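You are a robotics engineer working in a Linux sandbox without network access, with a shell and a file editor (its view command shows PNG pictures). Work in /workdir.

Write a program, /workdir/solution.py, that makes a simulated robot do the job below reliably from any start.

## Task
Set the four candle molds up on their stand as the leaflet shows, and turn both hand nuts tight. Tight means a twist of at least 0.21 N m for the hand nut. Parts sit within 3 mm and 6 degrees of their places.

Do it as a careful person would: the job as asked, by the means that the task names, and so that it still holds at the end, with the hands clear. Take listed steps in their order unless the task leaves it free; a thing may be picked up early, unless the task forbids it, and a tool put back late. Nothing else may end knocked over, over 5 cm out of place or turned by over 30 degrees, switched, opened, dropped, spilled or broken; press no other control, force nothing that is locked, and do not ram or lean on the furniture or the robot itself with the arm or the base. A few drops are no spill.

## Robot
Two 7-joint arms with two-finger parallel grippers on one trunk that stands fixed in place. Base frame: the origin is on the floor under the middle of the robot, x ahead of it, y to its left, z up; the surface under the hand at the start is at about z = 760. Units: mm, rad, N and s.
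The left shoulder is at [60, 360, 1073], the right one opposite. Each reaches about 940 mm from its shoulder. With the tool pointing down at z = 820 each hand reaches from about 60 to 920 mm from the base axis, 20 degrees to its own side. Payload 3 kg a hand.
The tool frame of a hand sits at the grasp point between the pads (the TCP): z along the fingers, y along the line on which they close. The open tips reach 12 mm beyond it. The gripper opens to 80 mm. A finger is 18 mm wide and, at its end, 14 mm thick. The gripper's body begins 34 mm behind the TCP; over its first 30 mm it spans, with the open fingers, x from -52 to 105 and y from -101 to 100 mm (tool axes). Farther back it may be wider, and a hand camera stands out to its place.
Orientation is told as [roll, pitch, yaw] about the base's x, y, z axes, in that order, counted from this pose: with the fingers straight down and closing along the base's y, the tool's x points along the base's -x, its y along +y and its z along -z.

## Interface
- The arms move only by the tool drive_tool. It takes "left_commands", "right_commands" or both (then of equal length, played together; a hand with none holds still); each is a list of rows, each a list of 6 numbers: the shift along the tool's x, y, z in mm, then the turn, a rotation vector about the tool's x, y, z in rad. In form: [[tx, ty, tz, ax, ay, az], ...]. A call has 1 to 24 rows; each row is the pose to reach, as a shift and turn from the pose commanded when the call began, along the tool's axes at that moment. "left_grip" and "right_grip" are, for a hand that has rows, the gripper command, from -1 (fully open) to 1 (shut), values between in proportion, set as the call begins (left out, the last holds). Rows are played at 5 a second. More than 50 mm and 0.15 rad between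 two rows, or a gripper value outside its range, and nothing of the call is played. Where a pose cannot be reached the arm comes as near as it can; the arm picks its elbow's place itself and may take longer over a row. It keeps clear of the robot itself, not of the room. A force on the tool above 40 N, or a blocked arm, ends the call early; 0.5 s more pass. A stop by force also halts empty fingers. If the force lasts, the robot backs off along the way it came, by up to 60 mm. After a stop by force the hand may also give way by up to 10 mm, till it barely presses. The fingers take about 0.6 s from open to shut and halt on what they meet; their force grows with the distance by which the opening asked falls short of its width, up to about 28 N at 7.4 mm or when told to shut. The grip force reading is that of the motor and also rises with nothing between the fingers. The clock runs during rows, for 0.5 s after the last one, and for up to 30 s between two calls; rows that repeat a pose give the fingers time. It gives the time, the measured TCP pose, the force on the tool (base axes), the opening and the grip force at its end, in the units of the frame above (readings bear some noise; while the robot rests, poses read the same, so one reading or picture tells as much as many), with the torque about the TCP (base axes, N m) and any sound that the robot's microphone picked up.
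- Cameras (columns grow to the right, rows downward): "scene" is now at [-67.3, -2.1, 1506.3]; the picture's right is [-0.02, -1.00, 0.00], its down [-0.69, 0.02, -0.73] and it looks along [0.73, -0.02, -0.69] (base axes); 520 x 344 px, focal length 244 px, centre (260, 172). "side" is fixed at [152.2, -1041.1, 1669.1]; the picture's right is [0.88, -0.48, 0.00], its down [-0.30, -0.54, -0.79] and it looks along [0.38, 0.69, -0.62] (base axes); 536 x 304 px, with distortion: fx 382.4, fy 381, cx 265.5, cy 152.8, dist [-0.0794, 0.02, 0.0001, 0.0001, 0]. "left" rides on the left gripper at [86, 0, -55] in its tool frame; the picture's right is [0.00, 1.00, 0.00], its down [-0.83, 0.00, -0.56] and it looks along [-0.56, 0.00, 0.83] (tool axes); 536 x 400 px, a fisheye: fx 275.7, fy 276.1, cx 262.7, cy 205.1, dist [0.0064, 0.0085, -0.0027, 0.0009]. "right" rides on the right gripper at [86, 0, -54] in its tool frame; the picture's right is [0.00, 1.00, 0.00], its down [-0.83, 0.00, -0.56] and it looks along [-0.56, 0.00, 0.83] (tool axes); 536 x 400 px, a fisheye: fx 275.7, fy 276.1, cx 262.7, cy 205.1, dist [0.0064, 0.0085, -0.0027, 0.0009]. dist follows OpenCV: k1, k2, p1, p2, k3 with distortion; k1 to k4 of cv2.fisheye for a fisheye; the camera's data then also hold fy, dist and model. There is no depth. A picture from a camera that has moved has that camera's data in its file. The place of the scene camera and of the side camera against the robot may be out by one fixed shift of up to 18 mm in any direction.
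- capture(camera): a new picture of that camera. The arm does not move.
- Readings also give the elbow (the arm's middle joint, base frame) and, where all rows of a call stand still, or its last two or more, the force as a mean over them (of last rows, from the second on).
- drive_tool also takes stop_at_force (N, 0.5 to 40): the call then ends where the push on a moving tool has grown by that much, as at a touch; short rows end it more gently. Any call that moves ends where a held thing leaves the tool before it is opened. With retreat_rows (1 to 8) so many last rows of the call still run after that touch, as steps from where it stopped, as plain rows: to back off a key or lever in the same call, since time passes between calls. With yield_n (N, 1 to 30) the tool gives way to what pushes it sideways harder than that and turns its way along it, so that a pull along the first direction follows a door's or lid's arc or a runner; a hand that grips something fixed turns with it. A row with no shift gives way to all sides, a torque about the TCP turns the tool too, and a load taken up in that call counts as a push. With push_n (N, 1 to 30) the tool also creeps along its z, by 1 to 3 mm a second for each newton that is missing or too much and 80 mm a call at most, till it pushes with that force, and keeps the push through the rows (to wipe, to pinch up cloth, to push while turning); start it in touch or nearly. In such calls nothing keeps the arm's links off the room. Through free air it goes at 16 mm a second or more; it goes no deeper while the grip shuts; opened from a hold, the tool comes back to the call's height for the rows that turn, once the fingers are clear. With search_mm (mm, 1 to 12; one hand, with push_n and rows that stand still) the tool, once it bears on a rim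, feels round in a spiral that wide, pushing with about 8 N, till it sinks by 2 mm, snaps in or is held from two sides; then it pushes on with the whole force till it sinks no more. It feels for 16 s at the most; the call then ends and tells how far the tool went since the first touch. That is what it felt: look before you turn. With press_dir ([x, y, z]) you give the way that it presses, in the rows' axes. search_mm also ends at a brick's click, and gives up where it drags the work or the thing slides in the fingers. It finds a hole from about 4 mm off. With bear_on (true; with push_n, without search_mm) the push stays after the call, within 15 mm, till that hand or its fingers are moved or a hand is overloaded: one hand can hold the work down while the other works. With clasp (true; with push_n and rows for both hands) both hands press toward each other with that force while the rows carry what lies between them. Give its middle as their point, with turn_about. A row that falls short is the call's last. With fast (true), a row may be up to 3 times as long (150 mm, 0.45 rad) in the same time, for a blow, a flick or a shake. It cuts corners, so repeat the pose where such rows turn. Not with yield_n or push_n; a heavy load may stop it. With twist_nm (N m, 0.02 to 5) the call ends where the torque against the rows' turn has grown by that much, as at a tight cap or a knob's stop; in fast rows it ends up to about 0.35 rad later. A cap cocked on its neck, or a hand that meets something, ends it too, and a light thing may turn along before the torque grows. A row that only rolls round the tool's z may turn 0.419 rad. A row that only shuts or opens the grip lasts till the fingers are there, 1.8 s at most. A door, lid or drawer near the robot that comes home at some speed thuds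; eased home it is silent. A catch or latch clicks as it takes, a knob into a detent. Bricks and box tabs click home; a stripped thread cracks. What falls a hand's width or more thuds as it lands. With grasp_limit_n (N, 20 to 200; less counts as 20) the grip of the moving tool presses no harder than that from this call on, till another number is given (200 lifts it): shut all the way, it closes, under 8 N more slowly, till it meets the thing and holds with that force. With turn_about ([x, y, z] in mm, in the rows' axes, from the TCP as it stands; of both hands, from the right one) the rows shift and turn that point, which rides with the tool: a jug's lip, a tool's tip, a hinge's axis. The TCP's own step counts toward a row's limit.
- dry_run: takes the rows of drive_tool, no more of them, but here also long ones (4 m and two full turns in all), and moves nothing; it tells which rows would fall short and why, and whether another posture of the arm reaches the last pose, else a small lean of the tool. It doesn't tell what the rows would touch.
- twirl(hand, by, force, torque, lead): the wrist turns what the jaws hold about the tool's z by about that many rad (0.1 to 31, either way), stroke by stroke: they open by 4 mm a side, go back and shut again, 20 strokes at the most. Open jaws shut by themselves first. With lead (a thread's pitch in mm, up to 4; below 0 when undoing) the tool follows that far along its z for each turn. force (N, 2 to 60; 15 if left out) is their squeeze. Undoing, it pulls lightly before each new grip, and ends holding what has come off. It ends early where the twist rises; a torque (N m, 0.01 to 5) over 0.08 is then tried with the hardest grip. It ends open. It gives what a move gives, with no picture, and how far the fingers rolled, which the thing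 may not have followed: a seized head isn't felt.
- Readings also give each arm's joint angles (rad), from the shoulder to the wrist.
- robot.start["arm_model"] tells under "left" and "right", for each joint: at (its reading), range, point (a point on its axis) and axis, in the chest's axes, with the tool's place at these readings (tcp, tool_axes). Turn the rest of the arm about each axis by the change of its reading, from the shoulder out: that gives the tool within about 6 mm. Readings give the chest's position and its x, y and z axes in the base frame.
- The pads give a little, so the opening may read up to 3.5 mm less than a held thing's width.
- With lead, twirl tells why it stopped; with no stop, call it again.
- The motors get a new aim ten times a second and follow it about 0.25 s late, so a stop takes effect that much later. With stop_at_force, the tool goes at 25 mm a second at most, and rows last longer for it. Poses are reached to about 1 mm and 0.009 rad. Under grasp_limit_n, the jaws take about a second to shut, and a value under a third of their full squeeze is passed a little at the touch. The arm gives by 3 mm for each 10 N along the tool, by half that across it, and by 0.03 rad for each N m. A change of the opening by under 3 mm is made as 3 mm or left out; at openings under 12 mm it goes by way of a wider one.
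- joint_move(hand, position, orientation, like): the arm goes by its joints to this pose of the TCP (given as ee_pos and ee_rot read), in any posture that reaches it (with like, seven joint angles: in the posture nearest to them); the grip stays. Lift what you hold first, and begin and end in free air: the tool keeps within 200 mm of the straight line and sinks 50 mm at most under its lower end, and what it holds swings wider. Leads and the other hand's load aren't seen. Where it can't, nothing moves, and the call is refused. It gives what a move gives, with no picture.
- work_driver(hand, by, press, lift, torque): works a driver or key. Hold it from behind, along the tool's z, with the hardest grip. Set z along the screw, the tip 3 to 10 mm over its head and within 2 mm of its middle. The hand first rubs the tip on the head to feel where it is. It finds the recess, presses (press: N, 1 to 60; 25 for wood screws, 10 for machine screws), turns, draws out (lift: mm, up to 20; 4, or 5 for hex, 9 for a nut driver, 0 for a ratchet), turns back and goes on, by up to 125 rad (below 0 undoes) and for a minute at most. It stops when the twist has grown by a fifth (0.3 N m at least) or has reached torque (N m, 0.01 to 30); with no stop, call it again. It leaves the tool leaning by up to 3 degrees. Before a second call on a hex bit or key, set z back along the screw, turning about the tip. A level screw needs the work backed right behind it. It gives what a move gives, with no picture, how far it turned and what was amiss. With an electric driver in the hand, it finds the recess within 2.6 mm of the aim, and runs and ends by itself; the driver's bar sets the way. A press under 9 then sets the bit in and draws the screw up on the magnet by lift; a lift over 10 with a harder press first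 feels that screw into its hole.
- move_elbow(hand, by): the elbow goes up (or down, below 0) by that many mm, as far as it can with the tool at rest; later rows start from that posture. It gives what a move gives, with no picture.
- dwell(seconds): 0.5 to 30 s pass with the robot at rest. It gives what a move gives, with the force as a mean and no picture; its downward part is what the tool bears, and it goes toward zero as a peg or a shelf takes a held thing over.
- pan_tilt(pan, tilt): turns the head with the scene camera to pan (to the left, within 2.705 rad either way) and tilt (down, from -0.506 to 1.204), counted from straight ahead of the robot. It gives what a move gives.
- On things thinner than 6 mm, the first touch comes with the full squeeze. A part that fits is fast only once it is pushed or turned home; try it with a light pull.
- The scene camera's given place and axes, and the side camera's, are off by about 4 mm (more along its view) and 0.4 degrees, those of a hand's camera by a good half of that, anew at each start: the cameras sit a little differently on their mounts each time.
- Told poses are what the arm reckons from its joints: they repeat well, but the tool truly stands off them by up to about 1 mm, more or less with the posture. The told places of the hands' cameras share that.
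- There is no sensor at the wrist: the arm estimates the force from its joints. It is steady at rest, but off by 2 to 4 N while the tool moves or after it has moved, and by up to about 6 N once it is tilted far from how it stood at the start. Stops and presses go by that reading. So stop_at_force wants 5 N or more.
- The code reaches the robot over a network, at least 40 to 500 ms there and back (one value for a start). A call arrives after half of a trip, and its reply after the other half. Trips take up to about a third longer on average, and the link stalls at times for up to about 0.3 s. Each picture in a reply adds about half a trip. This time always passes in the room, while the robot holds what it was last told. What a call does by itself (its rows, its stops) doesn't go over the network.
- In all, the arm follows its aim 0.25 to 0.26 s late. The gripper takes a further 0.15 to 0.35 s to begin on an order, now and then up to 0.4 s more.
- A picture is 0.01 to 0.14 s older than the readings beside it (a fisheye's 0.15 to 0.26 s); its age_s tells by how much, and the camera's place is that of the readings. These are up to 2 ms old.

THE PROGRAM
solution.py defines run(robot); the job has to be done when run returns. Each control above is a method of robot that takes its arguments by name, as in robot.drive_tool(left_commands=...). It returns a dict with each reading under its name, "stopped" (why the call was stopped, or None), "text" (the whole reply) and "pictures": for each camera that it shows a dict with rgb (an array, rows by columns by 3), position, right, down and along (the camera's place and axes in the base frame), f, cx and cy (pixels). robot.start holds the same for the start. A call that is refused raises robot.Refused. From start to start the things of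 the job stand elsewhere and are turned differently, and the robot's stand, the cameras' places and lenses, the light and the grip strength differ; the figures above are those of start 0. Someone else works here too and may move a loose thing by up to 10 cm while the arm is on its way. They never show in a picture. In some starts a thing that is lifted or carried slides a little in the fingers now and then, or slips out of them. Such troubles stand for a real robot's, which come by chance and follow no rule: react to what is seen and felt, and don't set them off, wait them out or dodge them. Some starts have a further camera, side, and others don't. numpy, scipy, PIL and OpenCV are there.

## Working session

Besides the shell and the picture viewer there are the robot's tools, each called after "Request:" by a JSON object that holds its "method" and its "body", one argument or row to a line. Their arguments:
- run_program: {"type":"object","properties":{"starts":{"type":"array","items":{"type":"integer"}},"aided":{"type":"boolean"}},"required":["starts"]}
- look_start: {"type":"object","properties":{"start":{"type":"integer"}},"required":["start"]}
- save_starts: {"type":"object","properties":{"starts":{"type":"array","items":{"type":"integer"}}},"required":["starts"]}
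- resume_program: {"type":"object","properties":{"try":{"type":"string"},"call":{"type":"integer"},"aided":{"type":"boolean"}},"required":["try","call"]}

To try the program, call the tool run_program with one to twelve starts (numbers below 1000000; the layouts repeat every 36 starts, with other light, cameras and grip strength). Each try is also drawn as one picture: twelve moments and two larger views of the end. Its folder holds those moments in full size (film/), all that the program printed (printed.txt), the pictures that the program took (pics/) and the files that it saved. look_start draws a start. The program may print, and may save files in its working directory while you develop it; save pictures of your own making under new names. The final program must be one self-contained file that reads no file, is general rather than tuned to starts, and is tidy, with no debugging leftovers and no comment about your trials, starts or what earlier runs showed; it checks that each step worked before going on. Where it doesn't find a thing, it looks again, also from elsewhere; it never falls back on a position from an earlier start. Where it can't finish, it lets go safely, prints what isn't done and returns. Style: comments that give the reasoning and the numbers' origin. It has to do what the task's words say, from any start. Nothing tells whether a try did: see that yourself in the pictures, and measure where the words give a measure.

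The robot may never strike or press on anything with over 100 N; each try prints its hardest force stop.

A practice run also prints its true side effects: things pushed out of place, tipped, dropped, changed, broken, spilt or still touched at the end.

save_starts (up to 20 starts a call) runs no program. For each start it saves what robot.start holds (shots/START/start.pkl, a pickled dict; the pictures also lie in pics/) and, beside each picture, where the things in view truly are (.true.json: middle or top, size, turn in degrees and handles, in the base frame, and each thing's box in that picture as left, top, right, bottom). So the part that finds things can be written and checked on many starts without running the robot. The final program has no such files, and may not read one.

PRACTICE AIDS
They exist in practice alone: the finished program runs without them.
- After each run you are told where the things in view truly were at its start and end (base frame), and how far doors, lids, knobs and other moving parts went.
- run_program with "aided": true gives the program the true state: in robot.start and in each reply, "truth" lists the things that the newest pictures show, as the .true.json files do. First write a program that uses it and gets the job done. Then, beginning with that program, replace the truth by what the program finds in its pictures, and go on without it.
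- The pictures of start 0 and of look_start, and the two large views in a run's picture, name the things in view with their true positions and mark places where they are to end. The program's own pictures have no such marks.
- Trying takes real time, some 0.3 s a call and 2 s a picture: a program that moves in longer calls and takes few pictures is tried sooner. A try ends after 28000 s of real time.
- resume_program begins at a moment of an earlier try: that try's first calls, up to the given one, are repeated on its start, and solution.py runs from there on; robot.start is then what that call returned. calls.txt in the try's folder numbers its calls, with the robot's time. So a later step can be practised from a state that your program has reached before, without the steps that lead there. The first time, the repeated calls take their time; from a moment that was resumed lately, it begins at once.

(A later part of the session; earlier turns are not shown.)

View /workdir/v/a.png

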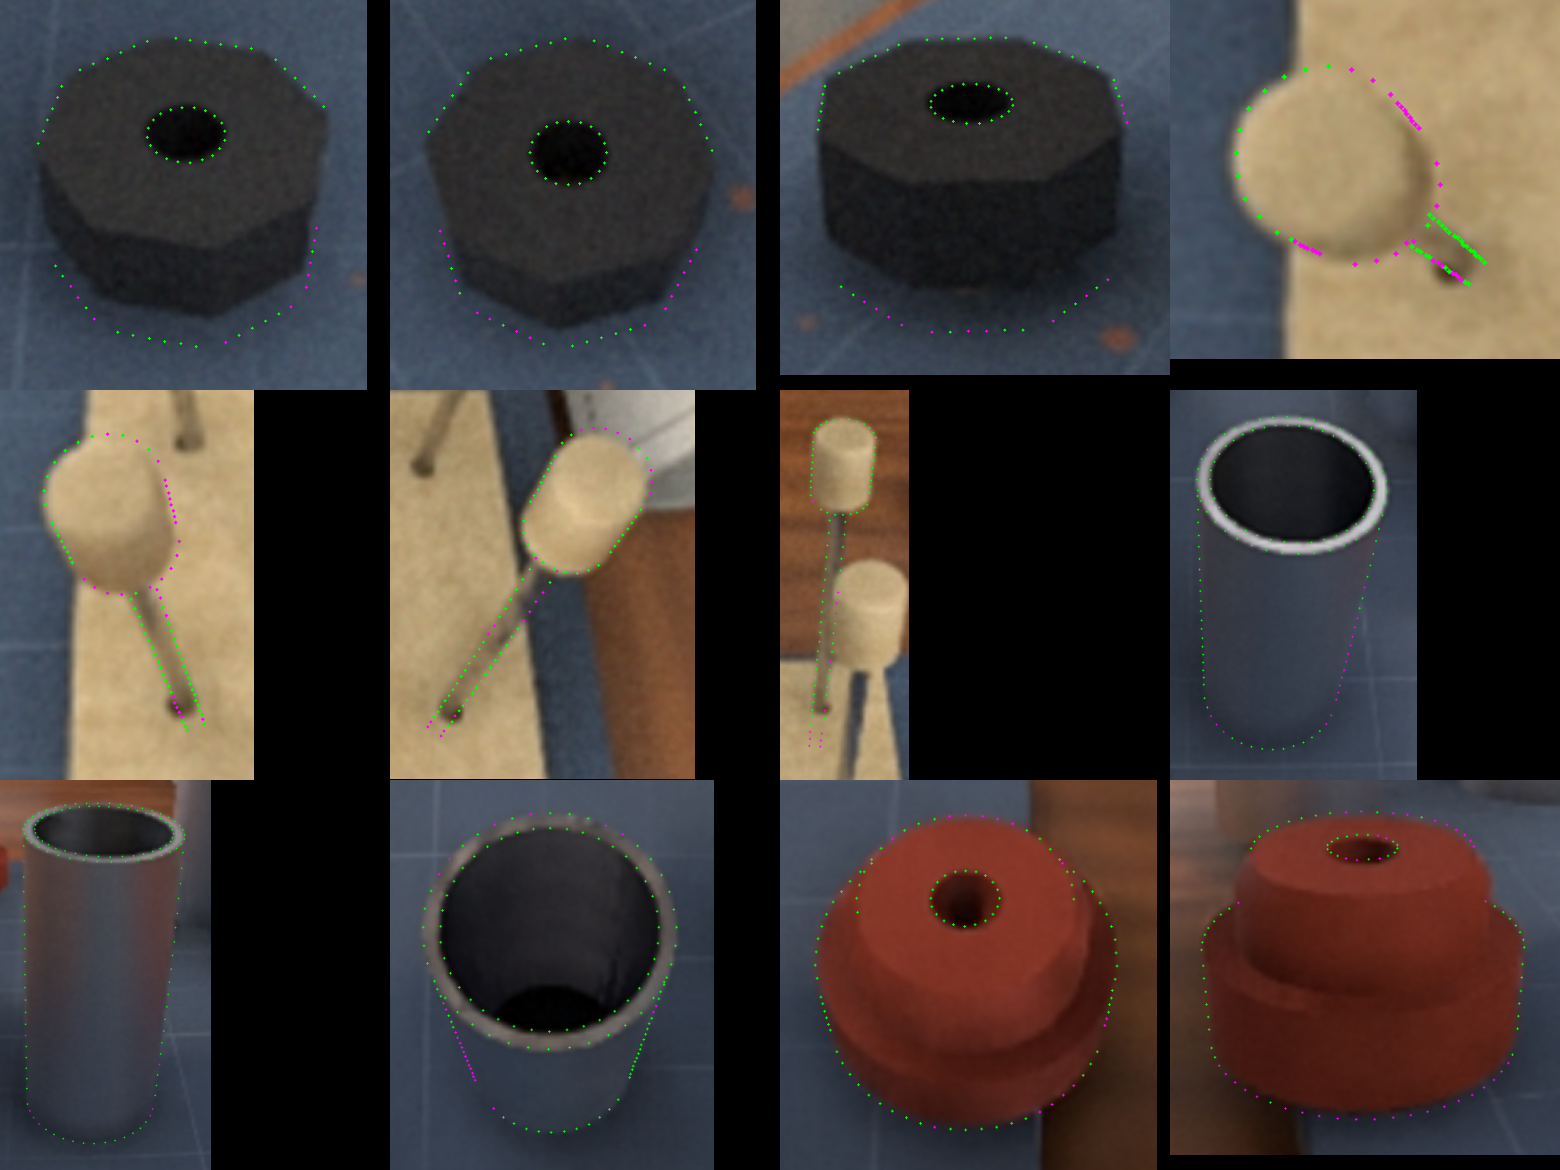

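```bash
cd /workdir && ls && ls src runs && cat src/a_geom.py
```

```text
cam.py
dbg.py
lay.py
lib0.py
lib1.py
pics
runs
shots
solution.py
src
start0
t1.py
t2.py
t3.py
v
runs:
003_start0
004_start0
005_start0
006_start0
007_start0
007_start72

src:
a_geom.py
b_fit.py
import copy

import cv2
import numpy as np
from scipy import ndimage
from scipy.spatial.transform import Rotation

# ---------------------------------------------------------------------------
# Sizes of the kit in mm, measured in close pictures of the hand cameras.
# Every part has its origin at the middle of its foot; long parts lie along y.
# ---------------------------------------------------------------------------
BOARD_Z = 772.0            # first guess: the desk's 760 and the 12 mm board
BASE = (45.0, 160.0, 18.0)  # the stand's base: half width, half length, height
BASE_FEET = 5.0
RING_Y = (96.0, 32.0, -32.0, -96.0)
RING_IN, RING_OUT, RING_TOP = 20.6, 24.0, 26.2
STUD_Y = (140.0, -140.0)
STUD_SHOULDER, STUD_TOP = 110.0, 138.0
FLANGE_R, FLANGE_H = 20.0, 13.0
SPIGOT_R, SPIGOT_H, PLUG_TOP_R, PLUG_H = 15.0, 22.0, 13.3, 25.0
FUNNEL_R = 4.2
TUBE_R, BORE_R, TUBE_H = 18.0, 15.5, 80.0
ROD_R, KNOB_R, KNOB_FOOT, PIN_H = 1.8, 6.5, 106.0, 122.0
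BAR = (24.0, 158.0, 10.0)
POUR_R, STUD_HOLE_R = 12.0, 4.6
NUT_FLAT, NUT_H, NUT_HOLE_R = 15.0, 17.0, 4.1

X, Y, Z = np.eye(3)


def unit(v):
    return v / (np.linalg.norm(v, axis=-1, keepdims=True) + 1e-12)


def turn(vector):
    return Rotation.from_rotvec(vector).as_matrix()


def rot_z(degrees):
    return turn(np.radians(degrees) * Z)


def turn_of(matrix):
    return Rotation.from_matrix(matrix).as_rotvec()


def wrap(degrees, period=360.0):
    return (degrees + period / 2) % period - period / 2


class Frame:
    """A place and its axes (the columns of R)."""

    def __init__(self, p=(0, 0, 0), R=None):
        self.p = np.array(p, float)
        self.R = np.eye(3) if R is None else np.array(R, float)

    def __matmul__(self, other):
        return Frame(self.out(other.p), self.R @ other.R)

    def inv(self):
        return Frame(-self.p @ self.R, self.R.T)

    def out(self, points):
        return np.asarray(points, float) @ self.R.T + self.p

    def into(self, points):
        return (np.asarray(points, float) - self.p) @ self.R

    def moved(self, shift=(0, 0, 0), spin=(0, 0, 0)):
        return Frame(self.p + shift, turn(np.array(spin, float)) @ self.R)

    @property
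    def yaw(self):
        return np.degrees(np.arctan2(-self.R[0, 1], self.R[1, 1]))

    @property
    def tilt(self):
        return np.degrees(np.arccos(np.clip(self.R[2, 2], -1, 1)))


class Solid:
    """A box, or a cylinder along z, by its middle and half sizes."""

    def __init__(self, middle, half, rounded=False):
        self.middle, self.half = np.array(middle, float), np.array(half, float)
        self.rounded = rounded

    def distance(self, points):
        q = np.abs(points - self.middle)
        if self.rounded:
            q = np.stack([np.hypot(q[..., 0], q[..., 1]), q[..., 2]], -1) - self.half[1:]
        else:
            q = q - self.half
        return np.sqrt((np.maximum(q, 0) ** 2).sum(-1)) + np.minimum(q.max(-1), 0)

    def hides(self, points, eye, grow):
        """Which points have this solid, grown by so many mm, between them and the eye."""
        o, d, half = points - self.middle, eye - points + 1e-9, self.half + grow
        a, b = (-half - o) / d, (half - o) / d
        near, far = np.minimum(a, b).max(-1), np.maximum(a, b).min(-1)
        if self.rounded:
            dd = (d[:, :2] ** 2).sum(-1)
            mid = -(o[:, :2] * d[:, :2]).sum(-1) / dd
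            room = mid ** 2 - ((o[:, :2] ** 2).sum(-1) - half[0] ** 2) / dd
            root = np.sqrt(np.maximum(room, 0))
            near = np.maximum(near, mid - root)
            far = np.where(room > 0, np.minimum(far, mid + root), -1)
        return np.maximum(near, 0) < np.minimum(far, 1)

    def skin(self, step):
        """Points on the surface, about a step apart."""
        axes = [np.linspace(-h, h, int(np.ceil(2 * h / step)) + 1) for h in self.half]
        if self.rounded:
            r = self.half[0]
            a = np.linspace(0, 2 * np.pi, max(6, int(2 * np.pi * r / step)), endpoint=False)
            rim = np.stack([np.cos(a), np.sin(a), 0 * a], -1) * r
            points = [rim + z * Z for z in axes[2]] + [rim[::2] / 2 + self.half[2] * Z]
            return np.vstack(points) + self.middle
        grid = np.stack(np.meshgrid(*axes), -1).reshape(-1, 3)
        return grid[(np.abs(grid) > self.half - 1e-6).any(-1)] + self.middle


def box(x0, x1, y0, y1, z0, z1):
    low, high = np.array([x0, y0, z0], float), np.array([x1, y1, z1], float)
    return Solid((low + high) / 2, np.abs(high - low) / 2)


def slab(size):
    return box(-size[0], size[0], -size[1], size[1], 0, size[2])


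def cylinder(r, z0, z1, y=0.0):
    return Solid((0, y, (z0 + z1) / 2), (r, r, abs(z1 - z0) / 2), True)


SOLIDS = {
    "stand": [slab(BASE)]
    + [cylinder(5, BASE[2], STUD_SHOULDER, y) for y in STUD_Y]
    + [cylinder(4, STUD_SHOULDER, STUD_TOP, y) for y in STUD_Y]
    + [cylinder(RING_OUT, BASE[2], RING_TOP, y) for y in RING_Y],
    "plug": [cylinder(FLANGE_R, 0, FLANGE_H), cylinder(SPIGOT_R, FLANGE_H, SPIGOT_H),
             cylinder(PLUG_TOP_R, SPIGOT_H, PLUG_H)],
    "tube": [cylinder(TUBE_R, 0, TUBE_H)],
    "pin": [cylinder(ROD_R, 0, KNOB_FOOT), cylinder(KNOB_R, KNOB_FOOT, PIN_H)],
    "bar": [slab(BAR)],
    "nut": [cylinder(NUT_FLAT, 0, NUT_H)],
}


def hand_solids(gap):
    """The hand in its tool frame, as the other hand's camera shows it."""
    g = gap / 2
    solids = [box(-22, 22, -103, 103, -60, -34), box(-29, 29, -103, 103, -100, -60),
              box(-52, -29, -16, 16, -83, -47),      # the box opposite the camera
              box(74, 108, -13, 13, -82, -47),       # the camera
              box(29, 80, -6, 6, -96, -66),          # its bracket
              cylinder(46, -270, -100), box(-33, 33, -92, 92, -152, -100)]
    for s in (-1, 1):                                # a finger slants out behind its pad
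        solids += [box(-9, 9, s * g, s * (g + 14.5), -5, 12),
                   box(-10, 10, s * (g + 6), s * (g + 20), -13, -5),
                   box(-10.5, 10.5, s * (g + 2), s * (g + 26), -34, -13)]
    return solids
```

```bash
cd /workdir && cat src/b_fit.py && cat dbg.py && cat lay.py && cat cam.py && cat lib1.py
```

```text
# ---------------------------------------------------------------------------
# Pictures, and fitting a part's outline to them
# ---------------------------------------------------------------------------
class View:
    """A picture of a hand's fisheye camera, with the hand's pose when it was taken."""

    def __init__(self, picture, tool, gap, mount):
        self.rgb = picture["rgb"].astype(np.float32)
        u, _, v = np.linalg.svd(np.array([picture["right"], picture["down"], picture["along"]]).T)
        self.told = Frame(picture["position"], u @ v)
        self.eye = self.told @ mount
        self.tool, self.gap = tool, gap
        self.f = np.array([picture["f"], picture.get("fy", picture["f"])])
        self.c = np.array([picture["cx"], picture["cy"]])
        self.k = np.array(picture.get("dist", [0, 0, 0, 0]), float)

    def bend(self, angle):
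        t = angle * angle
        return 1 + t * (self.k[0] + t * (self.k[1] + t * (self.k[2] + t * self.k[3])))

    def project(self, points):
        q = self.eye.into(points)
        r = np.hypot(q[..., 0], q[..., 1]) + 1e-9
        angle = np.arctan2(r, q[..., 2])
        return q[..., :2] * (angle * self.bend(angle) / r)[..., None] * self.f + self.c

    def sample(self, pixels):
        pixels = pixels.astype(np.float32)
        return cv2.remap(self.rgb, pixels[..., 0], pixels[..., 1], cv2.INTER_CUBIC)

    def shows(self, points, margin=6):
        """Which points lie in the picture and not behind the hand itself."""
        points = np.atleast_2d(points)
        pixels = self.project(points)
        seen = ((pixels > margin) & (pixels < np.array(self.rgb.shape[1::-1]) - margin)).all(-1)
        seen &= np.linalg.norm((pixels - self.c) / self.f, axis=-1) < 1.06   # black corners
        q, eye = self.tool.into(points), self.tool.into(self.eye.p)
        hand = hand_solids(self.gap)
        for solid in hand[:1] + hand[7:]:
            seen &= ~solid.hides(q, eye, 1.0)
        return seen


# Colour mixes that are high on one side of an edge. They are linear in R, G, B, so
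# blur does not shift the edge, and their signs outlast a colour cast.
RED = np.array([1.0, -1.8, 0.0])      # a plug against anything else
WOOD = np.array([1.0, 0.0, -1.0])     # wood against the blue board
METAL = np.array([0.0, 0.0, 1.0])     # a ring's top against wood; the board against a nut
LIGHT = np.array([0.4, 0.4, 0.2])
ANY = np.zeros(3)                     # any change of colour


def circle(r, z, mix, y=0.0, n=40):
    """Edge points as rows of place, direction, outward side and the mix that is high inside."""
    a = np.arange(n) * 2 * np.pi / n
    out = np.stack([np.cos(a), np.sin(a), 0 * a], -1)
    return np.hstack([out * r + [0, y, z], np.cross(Z, out), out, np.tile(mix, (n, 1))])


def line(a, b, out, mix, step=5.0):
    a, b = np.array(a, float), np.array(b, float)
    n = max(2, int(np.linalg.norm(b - a) / step))
    t = (np.arange(n)[:, None] + 1) / (n + 1)
    return np.hstack([a + t * (b - a), np.tile(np.r_[unit(b - a), out, mix], (n, 1))])


def limbs(eye, r, z0, z1, mix, y=0.0, step=3.0):
    """The two lines along which a cylinder meets its background."""
    heading = np.arctan2(eye[1] - y, eye[0])
    half = np.arccos(min(1.0, r / (np.hypot(eye[0], eye[1] - y) + 1e-9)))
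    sides = [np.array([np.cos(a), np.sin(a), 0]) for a in (heading - half, heading + half)]
    return np.vstack([line(s * r + [0, y, z0], s * r + [0, y, z1], s, mix, step) for s in sides])


def side_of(edges, eye, facing):
    """The edge points whose outward side faces the eye, or those where it does not."""
    lean = (unit(eye - edges[:, :3]) * edges[:, 6:9]).sum(-1)
    return edges[lean > 0.05] if facing else edges[lean < 0.0]


def prism_outline(corners, foot, top, eye, mix, step):
    """An upright prism against its background: far top edges and near foot edges."""
    rows = []
    for a, b in zip(corners, np.roll(corners, -1, 0)):
        out = unit(np.cross(b - a, Z))
        z = foot if (eye - a) @ out > 0 else top
        rows.append(line(a + z * Z, b + z * Z, out, mix, step))
    return np.vstack(rows)


def slab_outline(size, foot, eye):
    corners = np.array([[1, 1, 0], [-1, 1, 0], [-1, -1, 0], [1, -1, 0]]) * np.array(size)
    return prism_outline(corners, foot, size[2], eye, WOOD, 6.0)


def outline(kind, eye):
    """The edges that a part shows to an eye, all in the part's own frame."""
    if kind == "stand":
        rows = [slab_outline(BASE, BASE_FEET, eye)]
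        for y in RING_Y:
            rows += [circle(RING_OUT, RING_TOP, METAL, y), circle(RING_IN, RING_TOP, -METAL, y)]
    elif kind == "plug":
        rows = [side_of(circle(FLANGE_R, 0, RED, n=60), eye, True),
                side_of(circle(FLANGE_R, FLANGE_H, RED, n=60), eye, False),
                limbs(eye, FLANGE_R, 0, FLANGE_H, RED, step=2.0),
                side_of(circle(PLUG_TOP_R, PLUG_H, LIGHT), eye, False),
                circle(FUNNEL_R, PLUG_H, -LIGHT, n=20)]
    elif kind == "tube":
        rows = [circle(TUBE_R, TUBE_H, LIGHT), circle(BORE_R, TUBE_H, -LIGHT),
                limbs(eye, TUBE_R, 0, TUBE_H, ANY, step=4.0),
                side_of(circle(TUBE_R, 0, ANY), eye, True)]
    elif kind == "pin":
        rows = [side_of(circle(KNOB_R, PIN_H, LIGHT, n=24), eye, False),
                side_of(circle(KNOB_R, KNOB_FOOT, LIGHT, n=24), eye, True),
                limbs(eye, KNOB_R, KNOB_FOOT, PIN_H, LIGHT, step=2.0),
                limbs(eye, ROD_R, 0, KNOB_FOOT, ANY, step=4.0)]
    elif kind == "bar":
        rows = [slab_outline(BAR, 0.0, eye)]
        rows += [circle(POUR_R, BAR[2], -LIGHT, y, 30) for y in RING_Y]
        rows += [circle(STUD_HOLE_R, BAR[2], -LIGHT, y, 14) for y in STUD_Y]
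    else:
        a = np.radians(22.5 + 45 * np.arange(8))
        corners = np.stack([np.cos(a), np.sin(a), 0 * a], -1) * NUT_FLAT / np.cos(np.pi / 8)
        rows = [prism_outline(corners, 0.0, NUT_H, eye, -METAL, 1.8),
                circle(NUT_HOLE_R, NUT_H, -LIGHT, n=20)]
    return np.vstack(rows)


def visible_edges(view, kind, frame, others):
    """A part's edge points in the base frame, less those that something hides."""
    eye = frame.into(view.eye.p)
    edges = outline(kind, eye)
    for solid in SOLIDS[kind]:
        edges = edges[~solid.hides(edges[:, :3], eye, -0.4)]
    edges = np.hstack([frame.out(edges[:, :3]), edges[:, 3:6] @ frame.R.T,
                       edges[:, 6:9] @ frame.R.T, edges[:, 9:]])
    edges = edges[view.shows(edges[:, :3])]
    for other_kind, other in others:
        # Starting 3 mm toward the eye keeps what a part stands on from hiding it.
        points = other.into(edges[:, :3] + 3 * unit(view.eye.p - edges[:, :3]))
        seen = np.ones(len(edges), bool)
        for solid in SOLIDS[other_kind]:
            seen &= ~solid.hides(points, other.into(view.eye.p), 0.7)
        edges = edges[seen]
    return edges


def match_edges(view, edges, window):
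    """Looks across each edge for the real one.

    Gives its offset in pixels, how sure that is (0 to 1), and the pixels that the
    edge moves per mm of each base axis.
    """
    points = edges[:, :3]
    pixels = view.project(points)
    slope = np.stack([view.project(points + 0.1 * a) - pixels for a in (X, Y, Z)], -1) * 10
    along = unit(np.einsum("nij,nj->ni", slope, edges[:, 3:6]))
    across = along[:, ::-1] * [1, -1]
    across *= np.sign(np.einsum("ni,nij,nj->n", across, slope, edges[:, 6:9]) + 1e-9)[:, None]
    steps = np.arange(-window - 2, window + 2.01, 0.5)
    strip = sum(view.sample(pixels[:, None] + steps[:, None] * across[:, None] + t * along[:, None])
                for t in (-1, 0, 1)) / 3
    fall = -2 * ndimage.gaussian_filter1d(strip, 1.4, axis=1, order=1, mode="nearest")
    mix = edges[:, 9:]
    strength = np.where(mix.any(-1)[:, None], np.einsum("nsc,nc->ns", fall, mix),
                        np.linalg.norm(fall, axis=-1) * 0.6)
    peak = (strength >= np.roll(strength, 1, 1)) & (strength >= np.roll(strength, -1, 1))
    nearness = np.exp(-(steps / window) ** 2) * (np.abs(steps) <= window)
    i = np.clip(np.argmax(strength * peak * nearness, 1), 1, len(steps) - 2)
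    n = np.arange(len(i))
    before, top, after = strength[n, i - 1], strength[n, i], strength[n, i + 1]
    offset = steps[i] + 0.25 * np.clip((before - after) / (before - 2 * top + after - 1e-9), -1, 1)
    sure = np.clip((top - 1.5) / 4, 0, 1) * peak[n, i]     # grain makes about 1.5 levels a pixel
    return offset, sure, np.einsum("ni,nij->nj", across, slope)


class Fit:
    """A fitted pose; score is the share of the visible outline that was found on its place."""

    def __init__(self, frame, score, count, mount=None):
        self.frame, self.score, self.count, self.mount = frame, score, count, mount


def freedom(shift, spin=(0, 0, 0), axes=np.eye(3)):
    """How far a fit may move a part: mm along and degrees about the given axes."""
    return np.block([[axes * np.array(shift), np.zeros((3, 3))],
                     [np.zeros((3, 3)), axes * np.radians(spin)]])


def fit(views, kind, frame, free, others=(), windows=(7, 4, 2.5, 2), pivot=(0, 0, 0), mount=None):
    """Moves a part's model till its outline lies on the edges in the pictures.

    With a mount given, the camera's seat on the hand is fitted too. Each picture
    may then also be off a little by itself, since the arm's pose is only reckoned.
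    """
    calibrating = mount is not None
    seat = freedom((3, 3, 3), (0.4, 0.4, 0.4))
    jitter = freedom((0.2, 0.2, 0.2), (0.04, 0.04, 0.04))
    size = 6 + calibrating * 6 * (1 + len(views))
    total, score, count = np.zeros(size), 0.0, 0
    start, views = frame, [copy.copy(v) for v in views]
    for window in windows:
        rows, offsets, sures = [], [], []
        for i, view in enumerate(views):
            edges = visible_edges(view, kind, frame, others)
            if len(edges) == 0:
                continue
            offset, sure, gain = match_edges(view, edges, window)
            row = np.zeros((len(edges), size))
            row[:, :6] = np.hstack([gain, np.cross(edges[:, :3] - frame.out(pivot), gain)]) @ free
            if calibrating:
                lever = np.cross(edges[:, :3] - view.eye.p, gain)
                camera = -np.hstack([gain @ view.eye.R, lever @ view.eye.R])
                row[:, 6:12], row[:, 12 + 6 * i:18 + 6 * i] = camera @ seat, camera @ jitter
            rows.append(row), offsets.append(offset), sures.append(sure)
        if not rows:
            return Fit(start, 0.0, 0, mount)
        rows, offset, sure = np.vstack(rows), np.hstack(offsets), np.hstack(sures)
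        step = np.zeros(size)
        for scale in np.geomspace(window, max(0.5, window / 4), 5):
            weight = sure / (1 + ((offset - rows @ step) / scale) ** 2) ** 2
            step = np.linalg.solve(rows.T @ (rows * weight[:, None]) + np.eye(size),
                                   rows.T @ (offset * weight) - total)
        total += step
        change = free @ total[:6]
        frame = start.moved(spin=change[3:])
        frame.p = start.out(pivot) + change[:3] - frame.R @ np.array(pivot, float)
        score = float(np.mean((np.abs(offset - rows @ step) < 1.2) & (sure > 0.15)))
        count = len(offset)
        if calibrating:
            change = seat @ total[6:12]
            fitted = mount @ Frame(change[:3], turn(change[3:]))
            for i, view in enumerate(views):
                own = jitter @ total[12 + 6 * i:18 + 6 * i]
                view.eye = view.told @ fitted @ Frame(own[:3], turn(own[3:]))
    return Fit(frame, score, count, fitted if calibrating else None)
import pickle, numpy as np, cv2
from PIL import Image
def load(*names):
    g={}
    exec('\n'.join(open('/workdir/src/'+n).read() for n in names),g)
    return g
def draw(g,view,items,others=(),sc=4,pad=25,size=None):
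    im=cv2.resize(np.clip(view.rgb,0,255).astype(np.uint8),None,fx=sc,fy=sc,interpolation=cv2.INTER_CUBIC)
    allp=[]
    for kind,fr in items:
        e=g['visible_edges'](view,kind,fr,others)
        if not len(e): continue
        off,sure,_=g['match_edges'](view,e,2)
        px=view.project(e[:,:3]); allp.append(px)
        for p,o,s in zip(px,off,sure):
            c=(0,255,0) if abs(o)<1.2 and s>.15 else (255,0,255)
            cv2.circle(im,tuple(int(round(v)) for v in (p+.5)*sc-.5),1,c,-1)
    if allp and pad is not None:
        a=np.vstack(allp); lo=np.maximum(a.min(0)-pad,0); hi=a.max(0)+pad
        im=im[int(lo[1]*sc):int(hi[1]*sc),int(lo[0]*sc):int(hi[0]*sc)]
    return np.ascontiguousarray(im[::-1,::-1])
def sheet(ims,name,cols=4,cell=(390,390),labels=None):
    rows=(len(ims)+cols-1)//cols
    W=np.zeros((rows*cell[1],cols*cell[0],3),np.uint8)
    for k,im in enumerate(ims):
        s=min(cell[0]/im.shape[1],cell[1]/im.shape[0]); im=cv2.resize(im,(int(im.shape[1]*s),int(im.shape[0]*s)),interpolation=cv2.INTER_AREA if s<1 else cv2.INTER_CUBIC)
        y,x=k//cols*cell[1],k%cols*cell[0]; W[y:y+im.shape[0],x:x+im.shape[1]]=im
        if labels: cv2.putText(W,str(labels[k]),(x+3,y+14),0,0.45,(255,255,0),1)
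    Image.fromarray(W).save(name)
import json,glob,pickle,sys
def truth(s):
    T={}
    for f in glob.glob(f'shots/{s}/pics/*.true.json'):
        for t in json.load(open(f))['things']:
            if 'centre' in t: T[(t['name'],tuple(t['centre']))]=t
            else: T[(t['name'],str(t.get('top')))]=t
    return list(T.values())
if __name__=='__main__':
  other=set()
  for s in range(36):
    T=truth(s)
    st=pickle.load(open(f'shots/{s}/start.pkl','rb'))
    out=f"{s} L{[int(v) for v in st['left_ee_pos']]} R{[int(v) for v in st['right_ee_pos']]}"
    for n in ['blue project board','clamp bar','hand nut','mold plug','mold tube','wick pin']:
        L=[t for t in T if t['name']==n and 'size' in t]
        if n=='wick pin': L=sorted(L,key=lambda t:t['centre'])[:1]
        out+=' '+n.split()[-1]+':'+''.join(str((*map(int,t['centre']),int(t['yaw'])) if n in('clamp bar','blue project board') else tuple(map(int,t['centre'][:2]))).replace(' ','') for t in L)
    print(out)
    for t in T:
        if 'size' not in t or t['name'] not in ['blue project board','clamp bar','hand nut','mold plug','mold tube','wick pin']: 
            t.pop('box',None); other.add(str(t))
  for o in list(other)[:12]: print(o)
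import numpy as np, cv2
class Cam:
    def __init__(s,pic,dp=(0,0,0),dr=(0,0,0)):
        from scipy.spatial.transform import Rotation as Rot
        s.rgb=pic['rgb']; R=np.array([pic['right'],pic['down'],pic['along']],float).T
        u,_,v=np.linalg.svd(R); R=u@v
        s.p=np.array(pic['position'],float)+R@np.array(dp,float); s.R=R@Rot.from_rotvec(dr).as_matrix()
        s.f=np.array([pic['f'],pic.get('fy',pic['f'])]); s.c=np.array([pic['cx'],pic['cy']]); s.k=np.array(pic.get('dist',[0,0,0,0]),float); s.model=pic.get('model')
    def proj(s,P):
        q=(np.asarray(P,float)-s.p)@s.R
        if s.model=='fisheye':
            r=np.hypot(q[...,0],q[...,1])+1e-12; t=np.arctan2(r,q[...,2]); t2=t*t
            d=t*(1+t2*(s.k[0]+t2*(s.k[1]+t2*(s.k[2]+t2*s.k[3]))))
            return q[...,:2]*(d/r)[...,None]*s.f+s.c
        x=q[...,:2]/q[...,2:]
        r2=(x*x).sum(-1,keepdims=True)
        return x*(1+s.k[0]*r2+s.k[1]*r2*r2)*s.f+s.c
    def ray(s,uv):
        x=(np.asarray(uv,float)-s.c)/s.f; d=np.hypot(x[...,0],x[...,1])+1e-12; t=d.copy()
        for _ in range(6):
            t2=t*t; t=d/(1+t2*(s.k[0]+t2*(s.k[1]+t2*(s.k[2]+t2*s.k[3]))))
        q=np.concatenate([x*(np.sin(t)/d)[...,None],np.cos(t)[...,None]],-1)
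        return q@s.R.T
    def hit(s,uv,z):
        r=s.ray(uv); return s.p+r*((z-s.p[2])/r[...,2])[...,None]
    def sample(s,P):
        uv=s.proj(P).astype(np.float32)
        return cv2.remap(s.rgb,uv[...,0],uv[...,1],cv2.INTER_CUBIC)
    def top(s,x0,x1,y0,y1,z,res=0.5):
        X,Y=np.meshgrid(np.arange(x1,x0,-res),np.arange(y1,y0,-res),indexing='ij')
        return s.sample(np.stack([X,Y,np.full_like(X,z)],-1))
    def front(s,x,y0,y1,z0,z1,res=0.5):
        Z,Y=np.meshgrid(np.arange(z1,z0,-res),np.arange(y1,y0,-res),indexing='ij')
        return s.sample(np.stack([np.full_like(Z,x),Y,Z],-1))
def grid(im,a1,b1,res,step=10):
    im=im.copy()
    for i in range(im.shape[0]):
        v=a1-i*res
        if abs(v/step-round(v/step))<1e-6:
            im[i,:12]=(255,255,0); cv2.putText(im,str(int(round(v))),(12,i+4),0,0.35,(255,255,0))
    for j in range(im.shape[1]):
        v=b1-j*res
        if abs(v/step-round(v/step))<1e-6:
            im[:8,j]=(255,255,0)
            if round(v/step)%2==0: cv2.putText(im,str(int(round(v))),(j-12,20),0,0.35,(255,255,0))
    return im
import numpy as np, cv2, pickle, time
from scipy.spatial.transform import Rotation as Rot
R0=np.diag([-1.,1.,-1.]); Z=np.array([0,0,1.])
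def rpy2R(r): return Rot.from_euler('xyz',r).as_matrix()@R0
def ori(yaw=0,tilt=0): return Rot.from_euler('ZY',[yaw,-tilt],degrees=True).as_matrix()@R0
def gapcmd(g): return float(np.clip(1-g/40,-1,1))
class Bot:
    def __init__(s,robot):
        s.r=robot; s.last=robot.start; s.shots=[]; s.cmd={h:list(s.pose(h)) for h in('left','right')}; s.n={'left':1,'right':1}
    def pose(s,h): return np.array(s.last[h+'_ee_pos']),rpy2R(s.last[h+'_ee_rot'])
    def sync(s,h): s.cmd[h]=list(s.pose(h)); s.n[h]=1
    def say(s,h,tag,p=None):
        q,Q=s.pose(h); L=s.last
        extra=[l for l in L['text'].split('\n') if not l.startswith(('left','right','time','chest','head'))]
        print(tag,h,np.round(q,1),'' if p is None else np.round(q-p,1),np.round(L[h+'_ee_rot'],3),'F',L[h+'_contact_force'],'T',L[h+'_torque'],'gap',L[h+'_finger_gap'],L[h+'_gripper_force'],'t',L['time'],extra or '')
    def go(s,h,p=None,R=None,gap=None,step=45,hold=0,tag='go',**kw):
        p=s.cmd[h][0] if p is None else np.array(p,float)
        R=s.cmd[h][1] if R is None else R
        while True:
            p0,Rc=s.cmd[h]
            d=Rc.T@(p-p0); a=Rot.from_matrix(Rc.T@R).as_rotvec()
            n=int(max(1,np.ceil(np.linalg.norm(d)/step),np.ceil(np.linalg.norm(a)/.14))); m=min(n,24-hold)
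            rows=[list(map(float,np.r_[d,a]*(i+1)/n)) for i in range(m)]; rows+=rows[-1:]*hold
            arg={h+'_commands':rows}
            if gap is not None: arg[h+'_grip']=gapcmd(gap)
            s.last=s.r.drive_tool(**arg,**kw)
            if s.last['stopped'] or 'push_n' in kw or 'yield_n' in kw: s.sync(h); break
            s.cmd[h]=[p0+Rc@d*m/n,Rc@Rot.from_rotvec(a*m/n).as_matrix()]
            if m==n: break
        if not s.last['stopped'] and not kw and np.linalg.norm(s.last[h+'_contact_force'])<5:
            s.n[h]=min(s.n[h]+1,6); q,Q=s.pose(h)
            s.cmd[h]=[s.cmd[h][0]+(q-s.cmd[h][0])/s.n[h],Rot.from_rotvec(Rot.from_matrix(Q@s.cmd[h][1].T).as_rotvec()/s.n[h]).as_matrix()@s.cmd[h][1]]
        s.say(h,tag,p)
        return s.last
    def shot(s,h,tag='',names=()):
        r=s.r.capture(camera=h)
        pic=dict(r['pictures'][h]); pic['tcp']=s.pose(h) if h in('left','right') else None; pic['tag']=tag; pic['hand']=h; pic['truth']=r.get('truth')
        if h in('left','right'): pic['gap']=s.last[h+'_finger_gap']
        s.shots.append(pic); pickle.dump(s.shots,open('shots.pkl','wb'))
        for t in r.get('truth') or []:
            if t['name'] in names: print('    true',tag,t['name'],t.get('centre'),t.get('yaw'),t.get('tilt'),t.get('foot_top_z'))
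        return r
```

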